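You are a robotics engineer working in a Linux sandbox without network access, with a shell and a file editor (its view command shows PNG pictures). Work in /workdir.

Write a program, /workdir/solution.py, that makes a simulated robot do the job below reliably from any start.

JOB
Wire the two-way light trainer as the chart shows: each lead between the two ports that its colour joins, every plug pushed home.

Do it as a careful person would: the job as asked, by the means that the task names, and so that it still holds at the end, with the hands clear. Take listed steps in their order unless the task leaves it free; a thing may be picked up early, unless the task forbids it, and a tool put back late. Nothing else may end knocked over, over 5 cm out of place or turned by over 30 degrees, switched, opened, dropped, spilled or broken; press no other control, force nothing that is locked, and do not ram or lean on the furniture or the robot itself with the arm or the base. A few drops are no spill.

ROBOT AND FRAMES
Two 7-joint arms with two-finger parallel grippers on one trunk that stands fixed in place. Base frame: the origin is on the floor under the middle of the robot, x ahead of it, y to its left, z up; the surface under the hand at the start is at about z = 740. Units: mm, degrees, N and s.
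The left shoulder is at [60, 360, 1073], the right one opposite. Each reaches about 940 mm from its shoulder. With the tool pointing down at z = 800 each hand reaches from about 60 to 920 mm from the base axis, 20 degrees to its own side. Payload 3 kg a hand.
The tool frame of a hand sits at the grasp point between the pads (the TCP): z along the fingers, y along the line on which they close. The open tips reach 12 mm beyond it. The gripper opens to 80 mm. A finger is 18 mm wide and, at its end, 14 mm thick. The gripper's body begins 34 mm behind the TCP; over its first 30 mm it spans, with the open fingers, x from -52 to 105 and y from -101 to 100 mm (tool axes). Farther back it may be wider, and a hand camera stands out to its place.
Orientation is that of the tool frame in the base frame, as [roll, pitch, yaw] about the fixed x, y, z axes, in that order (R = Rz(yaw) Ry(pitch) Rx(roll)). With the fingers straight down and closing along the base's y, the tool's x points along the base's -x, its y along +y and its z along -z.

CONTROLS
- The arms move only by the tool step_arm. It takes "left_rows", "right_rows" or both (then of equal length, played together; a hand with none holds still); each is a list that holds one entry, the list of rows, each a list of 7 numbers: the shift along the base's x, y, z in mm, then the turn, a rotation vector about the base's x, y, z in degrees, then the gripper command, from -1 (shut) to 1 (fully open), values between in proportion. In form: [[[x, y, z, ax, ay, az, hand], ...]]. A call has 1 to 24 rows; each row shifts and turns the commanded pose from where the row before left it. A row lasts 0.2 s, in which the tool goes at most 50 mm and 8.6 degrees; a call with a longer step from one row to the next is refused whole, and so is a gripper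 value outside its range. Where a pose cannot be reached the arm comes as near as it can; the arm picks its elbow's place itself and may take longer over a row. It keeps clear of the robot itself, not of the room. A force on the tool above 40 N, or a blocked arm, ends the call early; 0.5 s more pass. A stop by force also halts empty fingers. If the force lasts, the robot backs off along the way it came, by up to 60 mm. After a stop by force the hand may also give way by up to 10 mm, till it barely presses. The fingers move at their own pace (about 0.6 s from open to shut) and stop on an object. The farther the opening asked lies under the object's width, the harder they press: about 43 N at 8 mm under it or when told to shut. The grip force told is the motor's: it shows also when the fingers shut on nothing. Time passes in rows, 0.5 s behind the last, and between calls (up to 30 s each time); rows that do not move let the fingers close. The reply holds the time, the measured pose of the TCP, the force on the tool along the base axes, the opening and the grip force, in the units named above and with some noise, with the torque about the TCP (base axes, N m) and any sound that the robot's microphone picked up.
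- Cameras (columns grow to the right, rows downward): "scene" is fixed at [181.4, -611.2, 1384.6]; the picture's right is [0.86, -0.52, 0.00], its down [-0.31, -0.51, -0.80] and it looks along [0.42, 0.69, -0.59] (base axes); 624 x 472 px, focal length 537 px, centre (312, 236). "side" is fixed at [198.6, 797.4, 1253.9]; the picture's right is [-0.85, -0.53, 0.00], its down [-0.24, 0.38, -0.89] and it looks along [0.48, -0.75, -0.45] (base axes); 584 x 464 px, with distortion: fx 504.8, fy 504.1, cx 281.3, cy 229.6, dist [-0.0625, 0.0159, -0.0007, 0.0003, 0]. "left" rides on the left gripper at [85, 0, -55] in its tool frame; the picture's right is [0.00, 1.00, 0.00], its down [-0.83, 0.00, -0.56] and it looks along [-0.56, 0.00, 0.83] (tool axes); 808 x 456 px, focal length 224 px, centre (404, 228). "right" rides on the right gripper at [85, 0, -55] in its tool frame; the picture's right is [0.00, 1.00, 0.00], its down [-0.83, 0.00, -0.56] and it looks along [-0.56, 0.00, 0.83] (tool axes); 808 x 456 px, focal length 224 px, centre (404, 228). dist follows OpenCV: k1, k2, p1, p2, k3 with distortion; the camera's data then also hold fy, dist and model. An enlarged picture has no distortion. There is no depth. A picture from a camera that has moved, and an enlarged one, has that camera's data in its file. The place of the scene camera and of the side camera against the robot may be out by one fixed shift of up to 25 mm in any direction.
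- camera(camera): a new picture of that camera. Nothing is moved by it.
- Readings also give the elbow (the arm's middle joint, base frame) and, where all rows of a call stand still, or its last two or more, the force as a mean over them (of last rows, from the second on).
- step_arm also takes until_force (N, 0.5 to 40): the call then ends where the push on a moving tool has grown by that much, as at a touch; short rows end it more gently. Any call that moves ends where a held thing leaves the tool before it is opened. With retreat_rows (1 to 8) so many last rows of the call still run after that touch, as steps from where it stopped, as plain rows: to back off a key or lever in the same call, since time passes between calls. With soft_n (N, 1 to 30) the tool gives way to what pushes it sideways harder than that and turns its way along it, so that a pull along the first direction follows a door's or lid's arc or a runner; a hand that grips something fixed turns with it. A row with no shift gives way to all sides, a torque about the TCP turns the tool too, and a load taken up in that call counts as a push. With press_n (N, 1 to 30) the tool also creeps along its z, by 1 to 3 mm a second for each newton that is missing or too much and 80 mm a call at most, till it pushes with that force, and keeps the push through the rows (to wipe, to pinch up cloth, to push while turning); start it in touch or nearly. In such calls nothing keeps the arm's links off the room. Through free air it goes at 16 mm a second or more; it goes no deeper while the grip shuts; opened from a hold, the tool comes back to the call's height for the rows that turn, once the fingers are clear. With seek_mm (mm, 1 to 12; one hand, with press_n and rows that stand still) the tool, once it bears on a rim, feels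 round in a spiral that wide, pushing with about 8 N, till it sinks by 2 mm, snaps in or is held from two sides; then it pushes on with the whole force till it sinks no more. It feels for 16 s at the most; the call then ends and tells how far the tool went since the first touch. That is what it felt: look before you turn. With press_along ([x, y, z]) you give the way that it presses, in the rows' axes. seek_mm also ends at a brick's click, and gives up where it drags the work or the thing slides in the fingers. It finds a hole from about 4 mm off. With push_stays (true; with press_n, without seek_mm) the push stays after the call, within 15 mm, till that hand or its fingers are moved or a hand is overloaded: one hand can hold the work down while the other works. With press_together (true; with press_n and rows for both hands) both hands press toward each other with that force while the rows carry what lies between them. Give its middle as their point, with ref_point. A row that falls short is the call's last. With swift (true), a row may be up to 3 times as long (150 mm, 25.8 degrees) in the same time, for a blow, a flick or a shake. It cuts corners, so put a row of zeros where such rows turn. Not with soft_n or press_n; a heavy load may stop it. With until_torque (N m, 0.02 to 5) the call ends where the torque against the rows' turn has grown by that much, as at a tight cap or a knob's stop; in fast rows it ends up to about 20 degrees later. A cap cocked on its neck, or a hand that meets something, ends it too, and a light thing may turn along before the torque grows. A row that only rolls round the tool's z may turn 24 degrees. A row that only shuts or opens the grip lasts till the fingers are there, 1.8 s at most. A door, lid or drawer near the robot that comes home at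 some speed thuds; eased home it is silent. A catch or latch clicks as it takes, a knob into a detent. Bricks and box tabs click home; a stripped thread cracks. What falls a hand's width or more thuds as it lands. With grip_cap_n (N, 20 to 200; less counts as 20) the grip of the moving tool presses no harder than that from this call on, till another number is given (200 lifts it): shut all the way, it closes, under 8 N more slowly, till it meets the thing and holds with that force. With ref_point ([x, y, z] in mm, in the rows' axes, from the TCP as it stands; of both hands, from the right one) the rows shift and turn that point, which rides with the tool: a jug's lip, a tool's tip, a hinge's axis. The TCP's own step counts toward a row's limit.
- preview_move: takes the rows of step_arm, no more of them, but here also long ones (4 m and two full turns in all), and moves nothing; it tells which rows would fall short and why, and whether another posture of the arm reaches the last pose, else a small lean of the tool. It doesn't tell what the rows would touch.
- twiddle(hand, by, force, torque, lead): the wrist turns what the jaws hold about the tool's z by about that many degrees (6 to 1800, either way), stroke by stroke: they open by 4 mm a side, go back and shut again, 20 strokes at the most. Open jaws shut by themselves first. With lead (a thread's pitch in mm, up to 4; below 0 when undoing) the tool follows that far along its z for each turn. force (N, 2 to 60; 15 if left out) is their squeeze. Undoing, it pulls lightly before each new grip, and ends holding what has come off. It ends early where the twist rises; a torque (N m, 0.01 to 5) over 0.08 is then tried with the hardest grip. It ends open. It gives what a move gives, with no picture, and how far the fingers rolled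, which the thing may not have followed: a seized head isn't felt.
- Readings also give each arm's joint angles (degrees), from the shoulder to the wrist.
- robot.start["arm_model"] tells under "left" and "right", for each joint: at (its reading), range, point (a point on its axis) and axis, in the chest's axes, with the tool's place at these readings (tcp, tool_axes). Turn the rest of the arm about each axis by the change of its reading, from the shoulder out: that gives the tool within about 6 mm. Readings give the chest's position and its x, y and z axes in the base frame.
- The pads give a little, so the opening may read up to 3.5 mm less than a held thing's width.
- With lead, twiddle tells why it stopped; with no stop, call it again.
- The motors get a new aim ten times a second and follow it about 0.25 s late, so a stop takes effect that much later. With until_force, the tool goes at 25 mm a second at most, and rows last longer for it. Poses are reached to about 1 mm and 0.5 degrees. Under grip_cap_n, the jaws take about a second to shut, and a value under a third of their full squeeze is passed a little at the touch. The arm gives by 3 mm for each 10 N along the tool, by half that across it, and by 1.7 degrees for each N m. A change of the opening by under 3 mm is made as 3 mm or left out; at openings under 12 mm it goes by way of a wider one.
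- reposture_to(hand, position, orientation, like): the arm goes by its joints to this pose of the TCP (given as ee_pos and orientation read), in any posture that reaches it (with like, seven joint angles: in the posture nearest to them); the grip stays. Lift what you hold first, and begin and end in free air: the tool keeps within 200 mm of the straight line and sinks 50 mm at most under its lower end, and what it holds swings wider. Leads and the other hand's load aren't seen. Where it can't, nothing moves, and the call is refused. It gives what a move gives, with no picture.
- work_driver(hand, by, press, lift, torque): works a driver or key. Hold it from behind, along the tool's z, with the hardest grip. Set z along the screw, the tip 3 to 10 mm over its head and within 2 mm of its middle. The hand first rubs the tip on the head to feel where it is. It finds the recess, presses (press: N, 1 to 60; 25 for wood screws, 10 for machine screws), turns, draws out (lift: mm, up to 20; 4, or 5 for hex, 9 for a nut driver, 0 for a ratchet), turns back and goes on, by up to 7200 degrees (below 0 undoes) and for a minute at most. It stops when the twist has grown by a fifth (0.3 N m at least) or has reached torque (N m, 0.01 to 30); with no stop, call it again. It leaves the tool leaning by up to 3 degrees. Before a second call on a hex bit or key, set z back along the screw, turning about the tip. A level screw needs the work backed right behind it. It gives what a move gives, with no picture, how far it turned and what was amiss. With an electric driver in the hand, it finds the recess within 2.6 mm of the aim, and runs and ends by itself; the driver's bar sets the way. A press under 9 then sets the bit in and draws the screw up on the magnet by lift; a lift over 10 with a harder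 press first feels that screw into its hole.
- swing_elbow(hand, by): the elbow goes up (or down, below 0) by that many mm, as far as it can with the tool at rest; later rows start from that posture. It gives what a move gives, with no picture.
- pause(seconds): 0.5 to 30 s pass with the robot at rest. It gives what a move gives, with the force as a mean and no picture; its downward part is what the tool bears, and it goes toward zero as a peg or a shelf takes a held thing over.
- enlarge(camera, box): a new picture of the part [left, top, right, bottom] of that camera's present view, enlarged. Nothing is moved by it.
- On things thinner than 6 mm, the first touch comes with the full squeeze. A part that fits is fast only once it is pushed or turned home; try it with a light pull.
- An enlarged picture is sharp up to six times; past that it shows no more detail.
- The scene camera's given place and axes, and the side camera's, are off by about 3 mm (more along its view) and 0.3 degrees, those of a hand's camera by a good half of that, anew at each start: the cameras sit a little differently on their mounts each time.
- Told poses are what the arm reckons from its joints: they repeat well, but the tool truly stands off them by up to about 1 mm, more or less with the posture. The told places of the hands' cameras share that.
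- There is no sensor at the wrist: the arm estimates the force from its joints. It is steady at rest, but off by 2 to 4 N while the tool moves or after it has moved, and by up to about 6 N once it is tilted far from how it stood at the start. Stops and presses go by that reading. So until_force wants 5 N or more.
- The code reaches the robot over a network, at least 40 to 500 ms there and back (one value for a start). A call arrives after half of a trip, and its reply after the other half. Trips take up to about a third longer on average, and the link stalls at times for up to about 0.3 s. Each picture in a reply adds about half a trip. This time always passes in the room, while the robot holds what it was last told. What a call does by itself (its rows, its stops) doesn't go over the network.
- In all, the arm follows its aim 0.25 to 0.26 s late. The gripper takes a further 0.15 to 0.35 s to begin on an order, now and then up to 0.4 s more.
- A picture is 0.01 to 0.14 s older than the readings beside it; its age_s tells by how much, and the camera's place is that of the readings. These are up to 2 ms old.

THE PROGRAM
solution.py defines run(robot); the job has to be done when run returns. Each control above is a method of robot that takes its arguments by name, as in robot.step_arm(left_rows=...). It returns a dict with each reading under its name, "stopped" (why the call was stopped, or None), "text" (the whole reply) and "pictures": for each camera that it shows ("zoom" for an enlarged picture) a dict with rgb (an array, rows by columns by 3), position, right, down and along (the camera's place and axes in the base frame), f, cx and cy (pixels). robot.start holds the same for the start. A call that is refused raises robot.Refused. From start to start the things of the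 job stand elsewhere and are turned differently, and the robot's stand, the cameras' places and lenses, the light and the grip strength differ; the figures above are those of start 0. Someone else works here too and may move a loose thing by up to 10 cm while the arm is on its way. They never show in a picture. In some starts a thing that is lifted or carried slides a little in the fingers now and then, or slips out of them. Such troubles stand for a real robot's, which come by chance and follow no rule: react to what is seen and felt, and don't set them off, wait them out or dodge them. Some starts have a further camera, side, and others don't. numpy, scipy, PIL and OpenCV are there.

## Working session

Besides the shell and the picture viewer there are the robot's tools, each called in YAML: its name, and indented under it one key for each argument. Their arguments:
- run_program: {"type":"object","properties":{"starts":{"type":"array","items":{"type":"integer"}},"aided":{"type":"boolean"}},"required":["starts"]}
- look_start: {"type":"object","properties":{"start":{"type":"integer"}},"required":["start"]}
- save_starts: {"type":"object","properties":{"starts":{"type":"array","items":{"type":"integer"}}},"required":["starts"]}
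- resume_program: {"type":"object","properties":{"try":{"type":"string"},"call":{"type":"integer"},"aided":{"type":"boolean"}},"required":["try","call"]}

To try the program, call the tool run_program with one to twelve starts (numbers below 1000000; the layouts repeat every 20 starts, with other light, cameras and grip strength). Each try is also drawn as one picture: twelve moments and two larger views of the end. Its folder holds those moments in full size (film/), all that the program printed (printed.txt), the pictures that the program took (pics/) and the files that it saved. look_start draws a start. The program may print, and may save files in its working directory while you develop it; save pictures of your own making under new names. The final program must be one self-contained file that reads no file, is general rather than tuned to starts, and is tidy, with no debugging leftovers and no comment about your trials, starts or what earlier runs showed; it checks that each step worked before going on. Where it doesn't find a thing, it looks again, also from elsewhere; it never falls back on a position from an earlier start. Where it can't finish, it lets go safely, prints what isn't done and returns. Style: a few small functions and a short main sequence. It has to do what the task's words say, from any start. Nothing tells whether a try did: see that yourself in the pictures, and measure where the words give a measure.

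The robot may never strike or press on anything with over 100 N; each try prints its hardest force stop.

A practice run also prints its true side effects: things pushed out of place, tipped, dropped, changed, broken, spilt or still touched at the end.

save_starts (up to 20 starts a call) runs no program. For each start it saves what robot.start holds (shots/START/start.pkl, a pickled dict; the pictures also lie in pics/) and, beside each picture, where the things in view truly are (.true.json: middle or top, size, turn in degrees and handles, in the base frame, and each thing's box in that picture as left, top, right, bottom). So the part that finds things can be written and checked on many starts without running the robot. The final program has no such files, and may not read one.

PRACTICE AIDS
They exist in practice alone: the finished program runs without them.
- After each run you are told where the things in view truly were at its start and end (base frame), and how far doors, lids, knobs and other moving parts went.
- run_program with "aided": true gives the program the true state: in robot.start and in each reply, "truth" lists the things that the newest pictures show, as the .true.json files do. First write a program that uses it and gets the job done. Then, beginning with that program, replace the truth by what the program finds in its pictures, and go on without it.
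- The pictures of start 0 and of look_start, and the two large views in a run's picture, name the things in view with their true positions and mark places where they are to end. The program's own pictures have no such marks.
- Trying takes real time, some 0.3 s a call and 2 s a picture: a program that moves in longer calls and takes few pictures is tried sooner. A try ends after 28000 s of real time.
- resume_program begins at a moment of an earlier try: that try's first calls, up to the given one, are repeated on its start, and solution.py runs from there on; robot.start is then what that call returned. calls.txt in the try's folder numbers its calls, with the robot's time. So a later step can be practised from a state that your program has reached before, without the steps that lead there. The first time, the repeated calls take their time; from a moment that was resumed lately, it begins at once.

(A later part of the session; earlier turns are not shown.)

run_program:
  starts: [0,1,12,5,3,9]
  aided: true

```text
start 0: the program ran to its end; ended at 542 s after 219 calls; force stops 0; side effects: none; picture: runs/038_start0/film.png
truly, at the start (base frame, mm): red lead middle [524.0, 354.0, 850.0]; red plug middle [524.0, 419.0, 773.0], turned -90.0 degrees; red plug middle [524.0, 289.0, 773.0], turned -90.0 degrees; green lead middle [609.0, 354.0, 850.0]; green plug middle [609.0, 419.0, 773.0], turned -90.0 degrees; green plug middle [609.0, 289.0, 773.0], turned -90.0 degrees; black lead middle [694.0, 354.0, 850.0]; black plug middle [694.0, 419.0, 773.0], turned -90.0 degrees; black plug middle [694.0, 289.0, 773.0], turned -90.0 degrees; brown lead middle [779.0, 354.0, 850.0]; brown plug middle [779.0, 419.0, 773.0], turned -90.0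 degrees; brown plug middle [779.0, 289.0, 773.0], turned -90.0 degrees; blue lead middle [524.0, -246.0, 850.0]; blue plug middle [524.0, -181.0, 773.0], turned -90.0 degrees; blue plug middle [524.0, -311.0, 773.0], turned -90.0 degrees; orange lead middle [609.0, -246.0, 850.0]
truly, at the end (base frame, mm): red lead middle [524.0, 354.0, 850.0]; red plug middle [524.0, 419.0, 773.0], turned -90.0 degrees; red plug middle [524.0, 289.0, 773.0], turned -90.0 degrees; green lead middle [609.0, 354.0, 850.0]; green plug middle [609.0, 419.0, 773.0], turned -90.0 degrees; green plug middle [609.0, 289.0, 773.0], turned -90.0 degrees; black lead middle [694.0, 354.0, 850.0]; black plug middle [694.0, 419.0, 773.0], turned -90.0 degrees; black plug middle [694.0, 289.0, 773.0], turned -90.0 degrees; brown lead middle [779.0, 354.0, 850.0]; brown plug middle [779.0, 419.0, 773.0], turned -90.0 degrees; brown plug middle [779.0, 289.0, 773.0], turned -90.0 degrees; blue lead middle [536.0, -88.0, 830.0]; blue plug middle [525.0, -180.0, 773.0], turned 136.0 degrees; blue plug middle [534.0, -7.0, 791.0], turned -57.0 degrees; orange lead middle [611.0, -240.0, 849.0]
SUPPLY N - LAMP N: dropped on purpose
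fetched 1 [True, True]
SUPPLY N - LAMP N: dropped on purpose
fetched 2 [True, True]
_Enough 2

start 1: the program ran to its end; ended at 1061 s after 410 calls; force stops 0; side effects: none; picture: runs/038_start1/film.png
truly, at the start (base frame, mm): red lead middle [424.0, 154.0, 850.0]; red plug middle [424.0, 219.0, 773.0], turned -90.0 degrees; red plug middle [424.0, 89.0, 773.0], turned -90.0 degrees; green lead middle [509.0, 154.0, 850.0]; green plug middle [509.0, 219.0, 773.0], turned -90.0 degrees; green plug middle [509.0, 89.0, 773.0], turned -90.0 degrees; black lead middle [594.0, 154.0, 850.0]; black plug middle [594.0, 219.0, 773.0], turned -90.0 degrees; black plug middle [594.0, 89.0, 773.0], turned -90.0 degrees; brown lead middle [679.0, 154.0, 850.0]; brown plug middle [679.0, 219.0, 773.0], turned -90.0 degrees; brown plug middle [679.0, 89.0, 773.0], turned -90.0 degrees; blue lead middle [424.0, -446.0, 850.0]; blue plug middle [424.0, -381.0, 773.0], turned -90.0 degrees; blue plug middle [424.0, -511.0, 773.0], turned -90.0 degrees; orange lead middle [509.0, -446.0, 850.0]
truly, at the end (base frame, mm): red lead middle [425.0, 155.0, 850.0]; red plug middle [424.0, 220.0, 773.0], turned -86.0 degrees; red plug middle [424.0, 89.0, 773.0], turned -92.0 degrees; green lead middle [479.0, -111.0, 835.0]; green plug middle [537.0, -58.0, 791.0], turned 156.0 degrees; green plug middle [416.0, -140.0, 791.0], turned -93.0 degrees; black lead middle [477.0, -182.0, 847.0]; black plug middle [410.0, -195.0, 791.0], turned -38.0 degrees; black plug middle [519.0, -208.0, 791.0], turned -80.0 degrees; brown lead middle [689.0, 136.0, 835.0]; brown plug middle [680.0, 218.0, 773.0], turned -95.0 degrees; brown plug middle [678.0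, 90.0, 773.0], turned -107.0 degrees; blue lead middle [544.0, 46.0, 827.0]; blue plug middle [541.0, -22.0, 791.0], turned -101.0 degrees; blue plug middle [507.0, 91.0, 779.0], turned -59.0 degrees; orange lead middle [506.0, -439.0, 849.0]
UPSTAIRS L1 - DOWNSTAIRS L1: dropped on purpose
fetched 1 [True, True]
SUPPLY N - LAMP N: dropped on purpose
fetched 2 [True, True]
_Enough 2

start 12: the program ran to its end; ended at 629 s after 243 calls; force stops 0; side effects: none; picture: runs/038_start12/film.png
truly, at the start (base frame, mm): red lead middle [624.0, 254.0, 850.0]; red plug middle [624.0, 319.0, 773.0], turned -90.0 degrees; red plug middle [624.0, 189.0, 773.0], turned -90.0 degrees; green lead middle [709.0, 254.0, 850.0]; green plug middle [709.0, 319.0, 773.0], turned -90.0 degrees; green plug middle [709.0, 189.0, 773.0], turned -90.0 degrees; black lead middle [794.0, 254.0, 850.0]; black plug middle [794.0, 319.0, 773.0], turned -90.0 degrees; black plug middle [794.0, 189.0, 773.0], turned -90.0 degrees; brown lead middle [879.0, 254.0, 850.0]; brown plug middle [879.0, 319.0, 773.0], turned -90.0 degrees; brown plug middle [879.0, 189.0, 773.0], turned -90.0 degrees; blue lead middle [624.0, -346.0, 850.0]; blue plug middle [624.0, -281.0, 773.0], turned -90.0 degrees; blue plug middle [624.0, -411.0, 773.0], turned -90.0 degrees; orange lead middle [709.0, -346.0, 850.0]
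truly, at the end (base frame, mm): red lead middle [630.0, 228.0, 831.0]; red plug middle [624.0, 318.0, 773.0], turned -86.0 degrees; red plug middle [623.0, 190.0, 773.0], turned -101.0 degrees; green lead middle [723.0, 29.0, 863.0]; green plug middle [790.0, 11.0, 791.0], turned 159.0 degrees; green plug middle [682.0, 35.0, 791.0], turned -134.0 degrees; black lead middle [780.0, 255.0, 846.0]; black plug middle [793.0, 320.0, 773.0], turned -102.0 degrees; black plug middle [794.0, 188.0, 773.0], turned -86.0 degrees; brown lead middle [879.0, 254.0, 850.0]; brown plug middle [879.0, 319.0, 773.0], turned -90.0 degrees; brown plug middle [879.0, 189.0, 773.0], turned -90.0 degrees; blue lead middle [671.0, -221.0, 832.0]; blue plug middle [624.0, -282.0, 773.0], turned 96.0 degrees; blue plug middle [669.0, -132.0, 791.0], turned 104.0 degrees; orange lead middle [714.0, -341.0, 850.0]
SUPPLY E - LAMP E: dropped on purpose
fetched 1 [True, True]
SUPPLY N - LAMP N: dropped on purpose
fetched 2 [True, True]
_Enough 2

start 5: the program ran to its end; ended at 731 s after 327 calls; force stops 0; side effects: none; picture: runs/038_start5/film.png
truly, at the start (base frame, mm): red lead middle [574.0, 204.0, 850.0]; red plug middle [574.0, 269.0, 773.0], turned -90.0 degrees; red plug middle [574.0, 139.0, 773.0], turned -90.0 degrees; green lead middle [659.0, 204.0, 850.0]; green plug middle [659.0, 269.0, 773.0], turned -90.0 degrees; green plug middle [659.0, 139.0, 773.0], turned -90.0 degrees; black lead middle [744.0, 204.0, 850.0]; black plug middle [744.0, 269.0, 773.0], turned -90.0 degrees; black plug middle [744.0, 139.0, 773.0], turned -90.0 degrees; brown lead middle [829.0, 204.0, 850.0]; brown plug middle [829.0, 269.0, 773.0], turned -90.0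 degrees; brown plug middle [829.0, 139.0, 773.0], turned -90.0 degrees; blue lead middle [574.0, -396.0, 850.0]; blue plug middle [574.0, -331.0, 773.0], turned -90.0 degrees; blue plug middle [574.0, -461.0, 773.0], turned -90.0 degrees; orange lead middle [659.0, -396.0, 850.0]
truly, at the end (base frame, mm): red lead middle [570.0, 204.0, 850.0]; red plug middle [574.0, 269.0, 773.0], turned -93.0 degrees; red plug middle [574.0, 139.0, 773.0], turned -88.0 degrees; green lead middle [733.0, -68.0, 850.0]; green plug middle [707.0, -21.0, 792.0], turned 157.0 degrees; green plug middle [701.0, -97.0, 792.0], turned -51.0 degrees; black lead middle [734.0, 181.0, 835.0]; black plug middle [743.0, 268.0, 773.0], turned -91.0 degrees; black plug middle [745.0, 140.0, 773.0], turned -89.0 degrees; brown lead middle [829.0, 204.0, 850.0]; brown plug middle [829.0, 269.0, 773.0], turned -90.0 degrees; brown plug middle [829.0, 139.0, 773.0], turned -90.0 degrees; blue lead middle [649.0, -33.0, 817.0]; blue plug middle [704.0, -61.0, 791.0], turned -108.0 degrees; blue plug middle [644.0, 57.0, 787.0], turned -1.0 degrees; orange lead middle [662.0, -390.0, 849.0]
SUPPLY N - LAMP N: dropped on purpose
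SUPPLY N - LAMP N: the fingers did not get down to the plug
SUPPLY N - LAMP N: the fingers did not get down to the plug
SUPPLY N - LAMP N: the hand did not get to the plug
SUPPLY N - LAMP N: the fingers did not get down to the plug
SUPPLY N - LAMP N: the fingers did not get down to the plug
SUPPLY N - LAMP N: the fingers did not get down to the plug
gave up

start 3: the program ran to its end; ended at 1035 s after 409 calls; force stops 0; side effects: none; picture: runs/038_start3/film.png
truly, at the start (base frame, mm): red lead middle [574.0, 254.0, 850.0]; red plug middle [574.0, 319.0, 773.0], turned -90.0 degrees; red plug middle [574.0, 189.0, 773.0], turned -90.0 degrees; green lead middle [659.0, 254.0, 850.0]; green plug middle [659.0, 319.0, 773.0], turned -90.0 degrees; green plug middle [659.0, 189.0, 773.0], turned -90.0 degrees; black lead middle [744.0, 254.0, 850.0]; black plug middle [744.0, 319.0, 773.0], turned -90.0 degrees; black plug middle [744.0, 189.0, 773.0], turned -90.0 degrees; brown lead middle [829.0, 254.0, 850.0]; brown plug middle [829.0, 319.0, 773.0], turned -90.0 degrees; brown plug middle [829.0, 189.0, 773.0], turned -90.0 degrees; blue lead middle [574.0, -346.0, 850.0]; blue plug middle [574.0, -281.0, 773.0], turned -90.0 degrees; blue plug middle [574.0, -411.0, 773.0], turned -90.0 degrees; orange lead middle [659.0, -346.0, 850.0]
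truly, at the end (base frame, mm): red lead middle [574.0, 246.0, 848.0]; red plug middle [574.0, 320.0, 773.0], turned -89.0 degrees; red plug middle [574.0, 189.0, 773.0], turned -92.0 degrees; green lead middle [699.0, 114.0, 845.0]; green plug middle [724.0, 20.0, 791.0], turned 1.0 degrees; green plug middle [660.0, 188.0, 773.0], turned 148.0 degrees; black lead middle [745.0, 232.0, 839.0]; black plug middle [744.0, 318.0, 773.0], turned -94.0 degrees; black plug middle [743.0, 188.0, 773.0], turned -91.0 degrees; brown lead middle [829.0, 254.0, 850.0]; brown plug middle [829.0, 319.0, 773.0], turned -90.0 degrees; brown plug middle [829.0, 189.0, 773.0], turned -90.0 degrees; blue lead middle [649.0, -57.0, 847.0]; blue plug middle [603.0, -123.0, 791.0], turned -44.0 degrees; blue plug middle [721.0, -20.0, 791.0], turned 48.0 degrees; orange lead middle [661.0, -345.0, 850.0]
SUPPLY N - LAMP N: dropped on purpose
fetched 1 [True, True]
SUPPLY E - LAMP E: dropped on purpose
SUPPLY E - LAMP E: the fallen plug did not go into the rack
SUPPLY E - LAMP E: the fingers did not get down to the plug
fetched 2 [True, True]
_Enough 2

start 9: the program ran to its end; ended at 1264 s after 521 calls; force stops 0; side effects: none; picture: runs/038_start9/film.png
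truly, at the start (base frame, mm): red lead middle [474.0, 354.0, 850.0]; red plug middle [474.0, 419.0, 773.0], turned -90.0 degrees; red plug middle [474.0, 289.0, 773.0], turned -90.0 degrees; green lead middle [559.0, 354.0, 850.0]; green plug middle [559.0, 419.0, 773.0], turned -90.0 degrees; green plug middle [559.0, 289.0, 773.0], turned -90.0 degrees; black lead middle [644.0, 354.0, 850.0]; black plug middle [644.0, 419.0, 773.0], turned -90.0 degrees; black plug middle [644.0, 289.0, 773.0], turned -90.0 degrees; brown lead middle [729.0, 354.0, 850.0]; brown plug middle [729.0, 419.0, 773.0], turned -90.0 degrees; brown plug middle [729.0, 289.0, 773.0], turned -90.0 degrees; blue lead middle [474.0, -246.0, 850.0]; blue plug middle [474.0, -181.0, 773.0], turned -90.0 degrees; blue plug middle [474.0, -311.0, 773.0], turned -90.0 degrees; orange lead middle [559.0, -246.0, 850.0]
truly, at the end (base frame, mm): red lead middle [485.0, 337.0, 840.0]; red plug middle [474.0, 418.0, 773.0], turned -91.0 degrees; red plug middle [473.0, 290.0, 773.0], turned -85.0 degrees; green lead middle [586.0, 105.0, 853.0]; green plug middle [597.0, 140.0, 791.0], turned 145.0 degrees; green plug middle [608.0, 65.0, 791.0], turned 4.0 degrees; black lead middle [565.0, -39.0, 850.0]; black plug middle [510.0, -27.0, 791.0], turned 124.0 degrees; black plug middle [619.0, -11.0, 791.0], turned -98.0 degrees; brown lead middle [728.0, 334.0, 837.0]; brown plug middle [729.0, 418.0, 773.0], turned -87.0 degrees; brown plug middle [729.0, 289.0, 773.0], turned -91.0 degrees; blue lead middle [603.0, 139.0, 813.0]; blue plug middle [603.0, 100.0, 791.0], turned -123.0 degrees; blue plug middle [591.0, 175.0, 791.0], turned -29.0 degrees; orange lead middle [559.0, -245.0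, 850.0]
SUPPLY N - LAMP N: dropped on purpose
fetched 1 [True, True]
LAMP L - UPSTAIRS COM: dropped on purpose
fetched 2 [True, True]
_Enough 2
```

```bash
cd /workdir; for s in 0 1 3 5 9 12; do echo == $s; sed -n '/DROP/,$p' runs/038_start$s/log.txt | grep  "note\|Error\|!!" | sed 's/note //; s/  */ /g' | cut -c1-90 | head -40; done
```

```text
== 0
[61 164.3] DROP 19 24 [628. 18.7 903.5]
[64 167.8] !! carry stopped in row 1 (right hand): the held thing left the tool; the comma
[69 177.4] trouble dropped on purpose
[82 204.6] stands [-1.8 -1. 0. ] 0.70 True True
[97 241.8] hangs 0.77 [ 15.34 18.21 -220.42] 17.95 9.41
[101 250.3] hangs 1.01 [ 10.35 12.31 -222.26] 18.20 6.47
[104 260.9] aimed [ 12.2 6.79 -220.38] 21.40
[110 277.1] stands [-0.6 1.4 0. ] 0.73 True True
[131 332.6] stands [0.6 0.4 0. ] 0.76 True True
[133 334.7] stands [-1.4 -0.8 0. ] 0.70 True True
[133 334.7] FETCHED 1 [True, True]
[146 367.7] DROP 30 30 [664.8 81.6 874.6]
[154 383.1] trouble dropped on purpose
[167 410.8] stands [-0.4 -1.8 0. ] 0.70 True True
[182 447.1] hangs 0.68 [ 27.67 23.08 -202.74] 23.17 34.31
[186 455.6] hangs 0.82 [ 40.22 21.09 -214.79] 10.96 117.10
[189 465.3] aimed [ 31.56 5.36 -200.49] 24.62
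[195 484.1] stands [0.6 1.2 0. ] 0.73 True True
[217 539.7] stands [0.6 0.8 0. ] 0.75 True True
[219 542.0] stands [-1.8 -1.2 0. ] 0.70 True True
[219 542.0] FETCHED 2 [True, True]
== 1
[60 170.2] DROP 18 26 [ 579.3 -111.9 904.3]
[68 184.2] trouble dropped on purpose
[80 210.2] stands [-1.4 0. 0. ] 0.69 True True
[94 249.3] hangs 0.89 [ 19.56 -15.39 -208.38] 19.65 70.82
[98 259.3] hangs 1.08 [ -9.15 -23.61 -208.26] 19.96 71.33
[101 269.6] aimed [ -6.79 -21.16 -201.98] 20.71
[107 287.5] stands [-2. -1.8 0. ] 0.71 True True
[129 347.9] stands [-0.2 0.6 0. ] 0.68 True True
[132 354.5] stands [-0.2 -0.4 0. ] 0.70 True True
[132 354.5] FETCHED 1 [True, True]
[297 759.0] caught [20.4 19.3 8.9] [-1.7 0.7 2.5]
[315 806.9] DROP 13 21 [477.3 -67.8 904.4]
[323 820.7] trouble dropped on purpose
[335 847.5] stands [4.8 3.4 0. ] 0.65 True True
[337 850.9] stands [ 0.2 -2.2 0. ] 0.68 True True
[352 898.8] hangs 0.80 [ 17.69 -24.94 -223.13] 13.74 13.60
[356 908.0] hangs 0.96 [ 10.94 -20.97 -224.25] 13.36 16.13
[359 919.0] aimed [ 16.79 -0.43 -195.69] 28.33
[365 940.2] stands [-2.8 -5.4 0. ] 0.52 True True
[369 950.6] hangs 1.03 [ 17.55 7.7 -199.34] 22.75 7.33
[372 961.8] aimed [ 12.85 14.15 -197.65] 31.32
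[379 981.3] stands [-1. -2.8 0. ] 0.56 True True
[403 1045.6] stands [ 0.2 -2. 0. ] 0.69 True True
[406 1051.8] stands [ 5.4 -4.2 0. ] 0.52 True False
[408 1055.4] stands [-2. -5.4 0. ] 0.73 True True
[410 1060.3] stands [2.8 2.2 0. ] 0.75 True True
[410 1060.3] FETCHED 2 [True, True]
== 3
[34 105.7] DROP 24 25 [ 600.8 -135.1 873.1]
[42 121.5] trouble dropped on purpose
[54 147.0] stands [-0.4 0.4 0. ] 0.75 True True
[67 181.2] hangs 0.94 [ -12.07 21.98 -217.28] 23.15 81.60
[71 191.1] hangs 1.04 [ 19.34 14.9 -216.77] 21.70 83.80
[74 200.9] aimed [ 20.17 13.47 -219.37] 24.17
[80 217.4] stands [0.2 0. 0. ] 0.75 True True
[102 274.5] stands [0.4 0.2 0. ] 0.75 True True
[104 276.9] stands [-1.8 -0.8 0. ] 0.70 True True
[104 276.9] FETCHED 1 [True, True]
[170 431.0] DROP 7 27 [649.3 90.3 903.7]
[178 444.3] trouble dropped on purpose
[190 468.8] stands [-2.4 1.4 0. ] 0.69 True True
[203 506.2] hangs 1.23 [ -9.3 -6.66 -213.84] 17.48 -52.76
[207 515.7] hangs 1.25 [ 3.44 -10.71 -215.03] 18.51 -51.98
[210 526.3] aimed [ 1.08 -7.07 -215.21] 20.19
[216 542.4] stands [ 4. -8. 0.] 0.40 True True
[220 551.5] hangs 1.21 [ 6.78 -8.39 -218.01] 18.09 -50.90
[223 561.5] aimed [ 6.86 -2.14 -216.01] 20.25
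[229 577.7] stands [1. 5.6 0. ] 0.50 False False
[233 587.9] hangs 1.27 [ -9.14 -10.33 -217.55] 17.74 -47.67
[236 598.1] aimed [ -6.17 -4.32 -216.73] 20.07
[242 614.3] stands [ 0. -2.2 0. ] 0.55 True False
[246 623.8] hangs 1.25 [ 5.93 -11.38 -218.71] 18.21 -47.89
[249 633.6] aimed [ 2.83 -5.4 -216.42] 19.75
[255 649.6] stands [ 6.8 -8. 0. ] 0.71 True True
[259 659.6] hangs 1.24 [ 8.5 -0.19 -218.15] 17.90 -49.74
[262 669.9] aimed [ 8.04 5.8 -218.85] 20.78
[268 686.3] stands [1.2 4.8 0. ] 0.30 False False
[289 743.8] trouble the fallen plug did not go into the rack
[302 773.2] stands [3.4 3.2 0. ] 0.17 False False
[304 776.4] stands [ 4.6 -1.6 0. ] 0.17 False False
[306 781.0] stands [4.8 0.6 0. ] 0.17 False False
[309 787.8] stands [ 1.2 -4. 0. ] 0.17 False False
[311 792.2] stands [-2.2 1.2 0. ] 0.69 True True
[327 825.8] trouble the fingers did not get down to the plug
[340 855.8] stands [-2.2 1. 0. ] 0.69 True True
[355 894.5] hangs 1.20 [ -9.16 -0.72 -234.41] 19.63 -57.36
[359 905.3] hangs 1.23 [ -3.75 -8.26 -235.22] 19.18 -59.99
[362 916.8] aimed [ -5.54 -6.29 -231.6 ] 20.84
== 5
[153 356.6] DROP 19 19 [709.7 14.4 904.4]
[161 369.4] trouble dropped on purpose
[172 390.5] stands [-2.2 -0.6 0. ] 0.69 True True
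[186 421.6] trouble the fingers did not get down to the plug
[197 443.1] stands [-2. -0.6 0. ] 0.69 True True
[213 483.1] trouble the fingers did not get down to the plug
[224 505.6] stands [-1.8 -0.6 0. ] 0.69 True True
[234 531.6] trouble the hand did not get to the plug
[246 556.8] stands [-2.2 -0.4 0. ] 0.69 True True
[260 587.5] trouble the fingers did not get down to the plug
[271 608.0] stands [-2.6 -0.8 0. ] 0.70 True True
[284 636.6] caught [ 21.3 -34.1 46.5] [-3. -0.2 -1.3]
[290 652.0] trouble the fingers did not get down to the plug
[302 678.0] stands [-2.2 -0.2 0. ] 0.69 True True
[315 706.3] trouble the fingers did not get down to the plug
[327 731.0] stands [-1.4 -0.6 0. ] 0.69 True True
== 9
[171 417.8] DROP 19 20 [594.3 99.8 905.7]
[179 431.3] trouble dropped on purpose
[193 463.0] stands [-2. 0.4 0. ] 0.70 True True
[208 505.4] hangs 0.79 [ -20.57 -8.35 -204.75] 22.04 -97.59
[212 515.9] hangs 0.97 [ 10.16 -19.36 -206.17] 22.35 -94.05
[215 526.6] aimed [ 9.42 -17.37 -205.78] 23.54
[221 543.4] stands [ 7.6 -1.2 0. ] 0.37 False False
[225 552.8] hangs 1.03 [ 22.51 -4.88 -209.58] 21.56 -91.97
[228 563.5] aimed [ 21.15 -4.74 -208.49] 22.28
[234 580.2] stands [-4.4 7. 0. ] 0.32 False False
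[238 590.8] hangs 1.02 [ -7.41 -21.1 -210.13] 21.41 -91.53
[241 601.1] aimed [ -8.69 -18.74 -204.29] 20.98
[247 618.4] stands [-0.2 -0.6 0. ] 0.75 True True
[270 677.0] stands [-2.2 1. 0. ] 0.71 True True
[272 679.7] stands [-1.2 -0.4 0. ] 0.78 True True
[272 679.7] FETCHED 1 [True, True]
[449 1085.5] DROP 15 20 [ 681.1 -118.5 886.9]
[457 1100.6] trouble dropped on purpose
[470 1130.5] stands [0.6 1. 0. ] 0.56 True True
[483 1166.8] hangs 1.11 [ 15.57 6.24 -210.18] 20.81 -72.46
[487 1177.8] hangs 1.25 [ 1.69 19.39 -206.18] 17.91 -77.00
[490 1189.4] aimed [ 1.9 17.52 -206.98] 20.26
[496 1205.8] stands [-0.6 0. 0. ] 0.71 True True
[517 1257.2] stands [8. 5. 0.] 0.46 True True
[519 1260.4] stands [-0.8 -3.8 0. ] 0.68 True True
[521 1263.8] stands [ 1.4 -0.6 0. ] 0.71 True True
[521 1263.8] FETCHED 2 [True, True]
== 12
[33 100.1] DROP 8 22 [659.6 232.1 884.7]
[41 116.2] trouble dropped on purpose
[53 143.3] stands [ 0.2 -0.6 0. ] 0.58 False True
[55 146.7] stands [ 0.6 -1. 0. ] 0.70 True True
[70 188.7] hangs 0.91 [ -7.82 -23. -212.72] 23.23 57.78
[74 198.7] hangs 1.01 [ -19.85 -2.14 -215.56] 24.16 56.26
[77 209.0] aimed [ -18.79 -0.1 -215.37] 25.79
[83 226.6] stands [ 0.4 -0.6 0. ] 0.72 True True
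[104 283.7] stands [ 1. -0.6 0. ] 0.59 False True
[106 287.2] stands [ 1.2 -0.2 0. ] 0.72 True True
[108 290.3] stands [-2. 0.2 0. ] 0.69 True True
[108 290.3] FETCHED 1 [True, True]
[126 326.0] regrip 7.31 7.59
[174 444.9] DROP 2 28 [ 625.8 -271.4 894. ]
[182 459.3] trouble dropped on purpose
[194 487.3] stands [-1.8 -0.4 0. ] 0.71 True True
[207 527.2] hangs 0.72 [ -9.76 32.71 -218.14] 27.56 -101.88
[211 538.2] hangs 0.82 [ -31.79 -5.7 -219. ] 27.92 -100.13
[214 548.9] aimed [ -27.49 -11.82 -215.64] 28.94
[220 567.7] stands [-0.8 0.6 0. ] 0.75 True True
[241 626.3] stands [0.6 0.2 0. ] 0.76 True True
[243 628.8] stands [-2. 0.6 0. ] 0.71 True True
[243 628.8] FETCHED 2 [True, True]
```

```bash
cd /workdir && wc -l src/*.py && cat dev/build.sh && cat dev/rec.py
```

```text
  292 src/a_base.py
  192 src/b_find.py
  254 src/c_plug.py
  277 src/d_plan.py
  110 src/e_survey.py
  345 src/f_act.py
  152 src/g_fetch.py
   95 src/h_job.py
 1717 total
#!/bin/sh
cd /workdir; cat src/*.py "$@" dev/rec.py > solution.py; python3 -m py_compile solution.py && echo built


# ---- development recorder
import pickle as _pickle, time as _time
class _Rec:
    def __init__(self, robot):
        self._r = robot; self.Refused = robot.Refused; self.start = robot.start; self.calls = []; self.tag = ''
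        self.calls.append(('start', {}, self._slim(robot.start), ''))
    def _slim(self, r):
        r = dict(r); r['pictures'] = {c: {k: v for k, v in p.items() if k != 'rgb'} for c, p in r.get('pictures', {}).items()}
        return r
    def __getattr__(self, name):
        f = getattr(self._r, name)
        def call(**k):
            r = f(**k); self.calls.append((name, k, self._slim(r), self.tag))
            if name == 'step_arm':
                odd = [l for l in r['text'].splitlines() if l.split(':')[0] not in r and 'snap' not in l]
                if odd or (r['stopped'] and 'until_force' not in k): dlog('!!', self.tag, r['stopped'], odd)
            return r
        return call
_LOG = []
_REC = [None]
def dlog(*a):
    s = ' '.join(np.array2string(x, precision=2, suppress_small=True, max_line_width=999) if isinstance(x, np.ndarray) else (f'{x:.2f}' if isinstance(x, (float, np.floating)) else str(x)) for x in a)
    r = _REC[0]
    clock = next((c[2]['clock'] for c in reversed(r.calls) if 'clock' in c[2]), 0) if r else 0
    _LOG.append(f'[{len(r.calls) - 1 if r else 0} {clock}] ' + s)
def dtag(t):
    if _REC[0]: _REC[0].tag = t
_run = run
def run(robot):
    r = _REC[0] = _Rec(robot); _LOG.clear()
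    try:
        _run(r)
    except Exception:
        import traceback; dlog(traceback.format_exc()); print(traceback.format_exc().splitlines()[-1])
    finally:
        _pickle.dump(r.calls, open('calls.pkl', 'wb')); open('log.txt', 'w').write('\n'.join(_LOG) + '\n')
```

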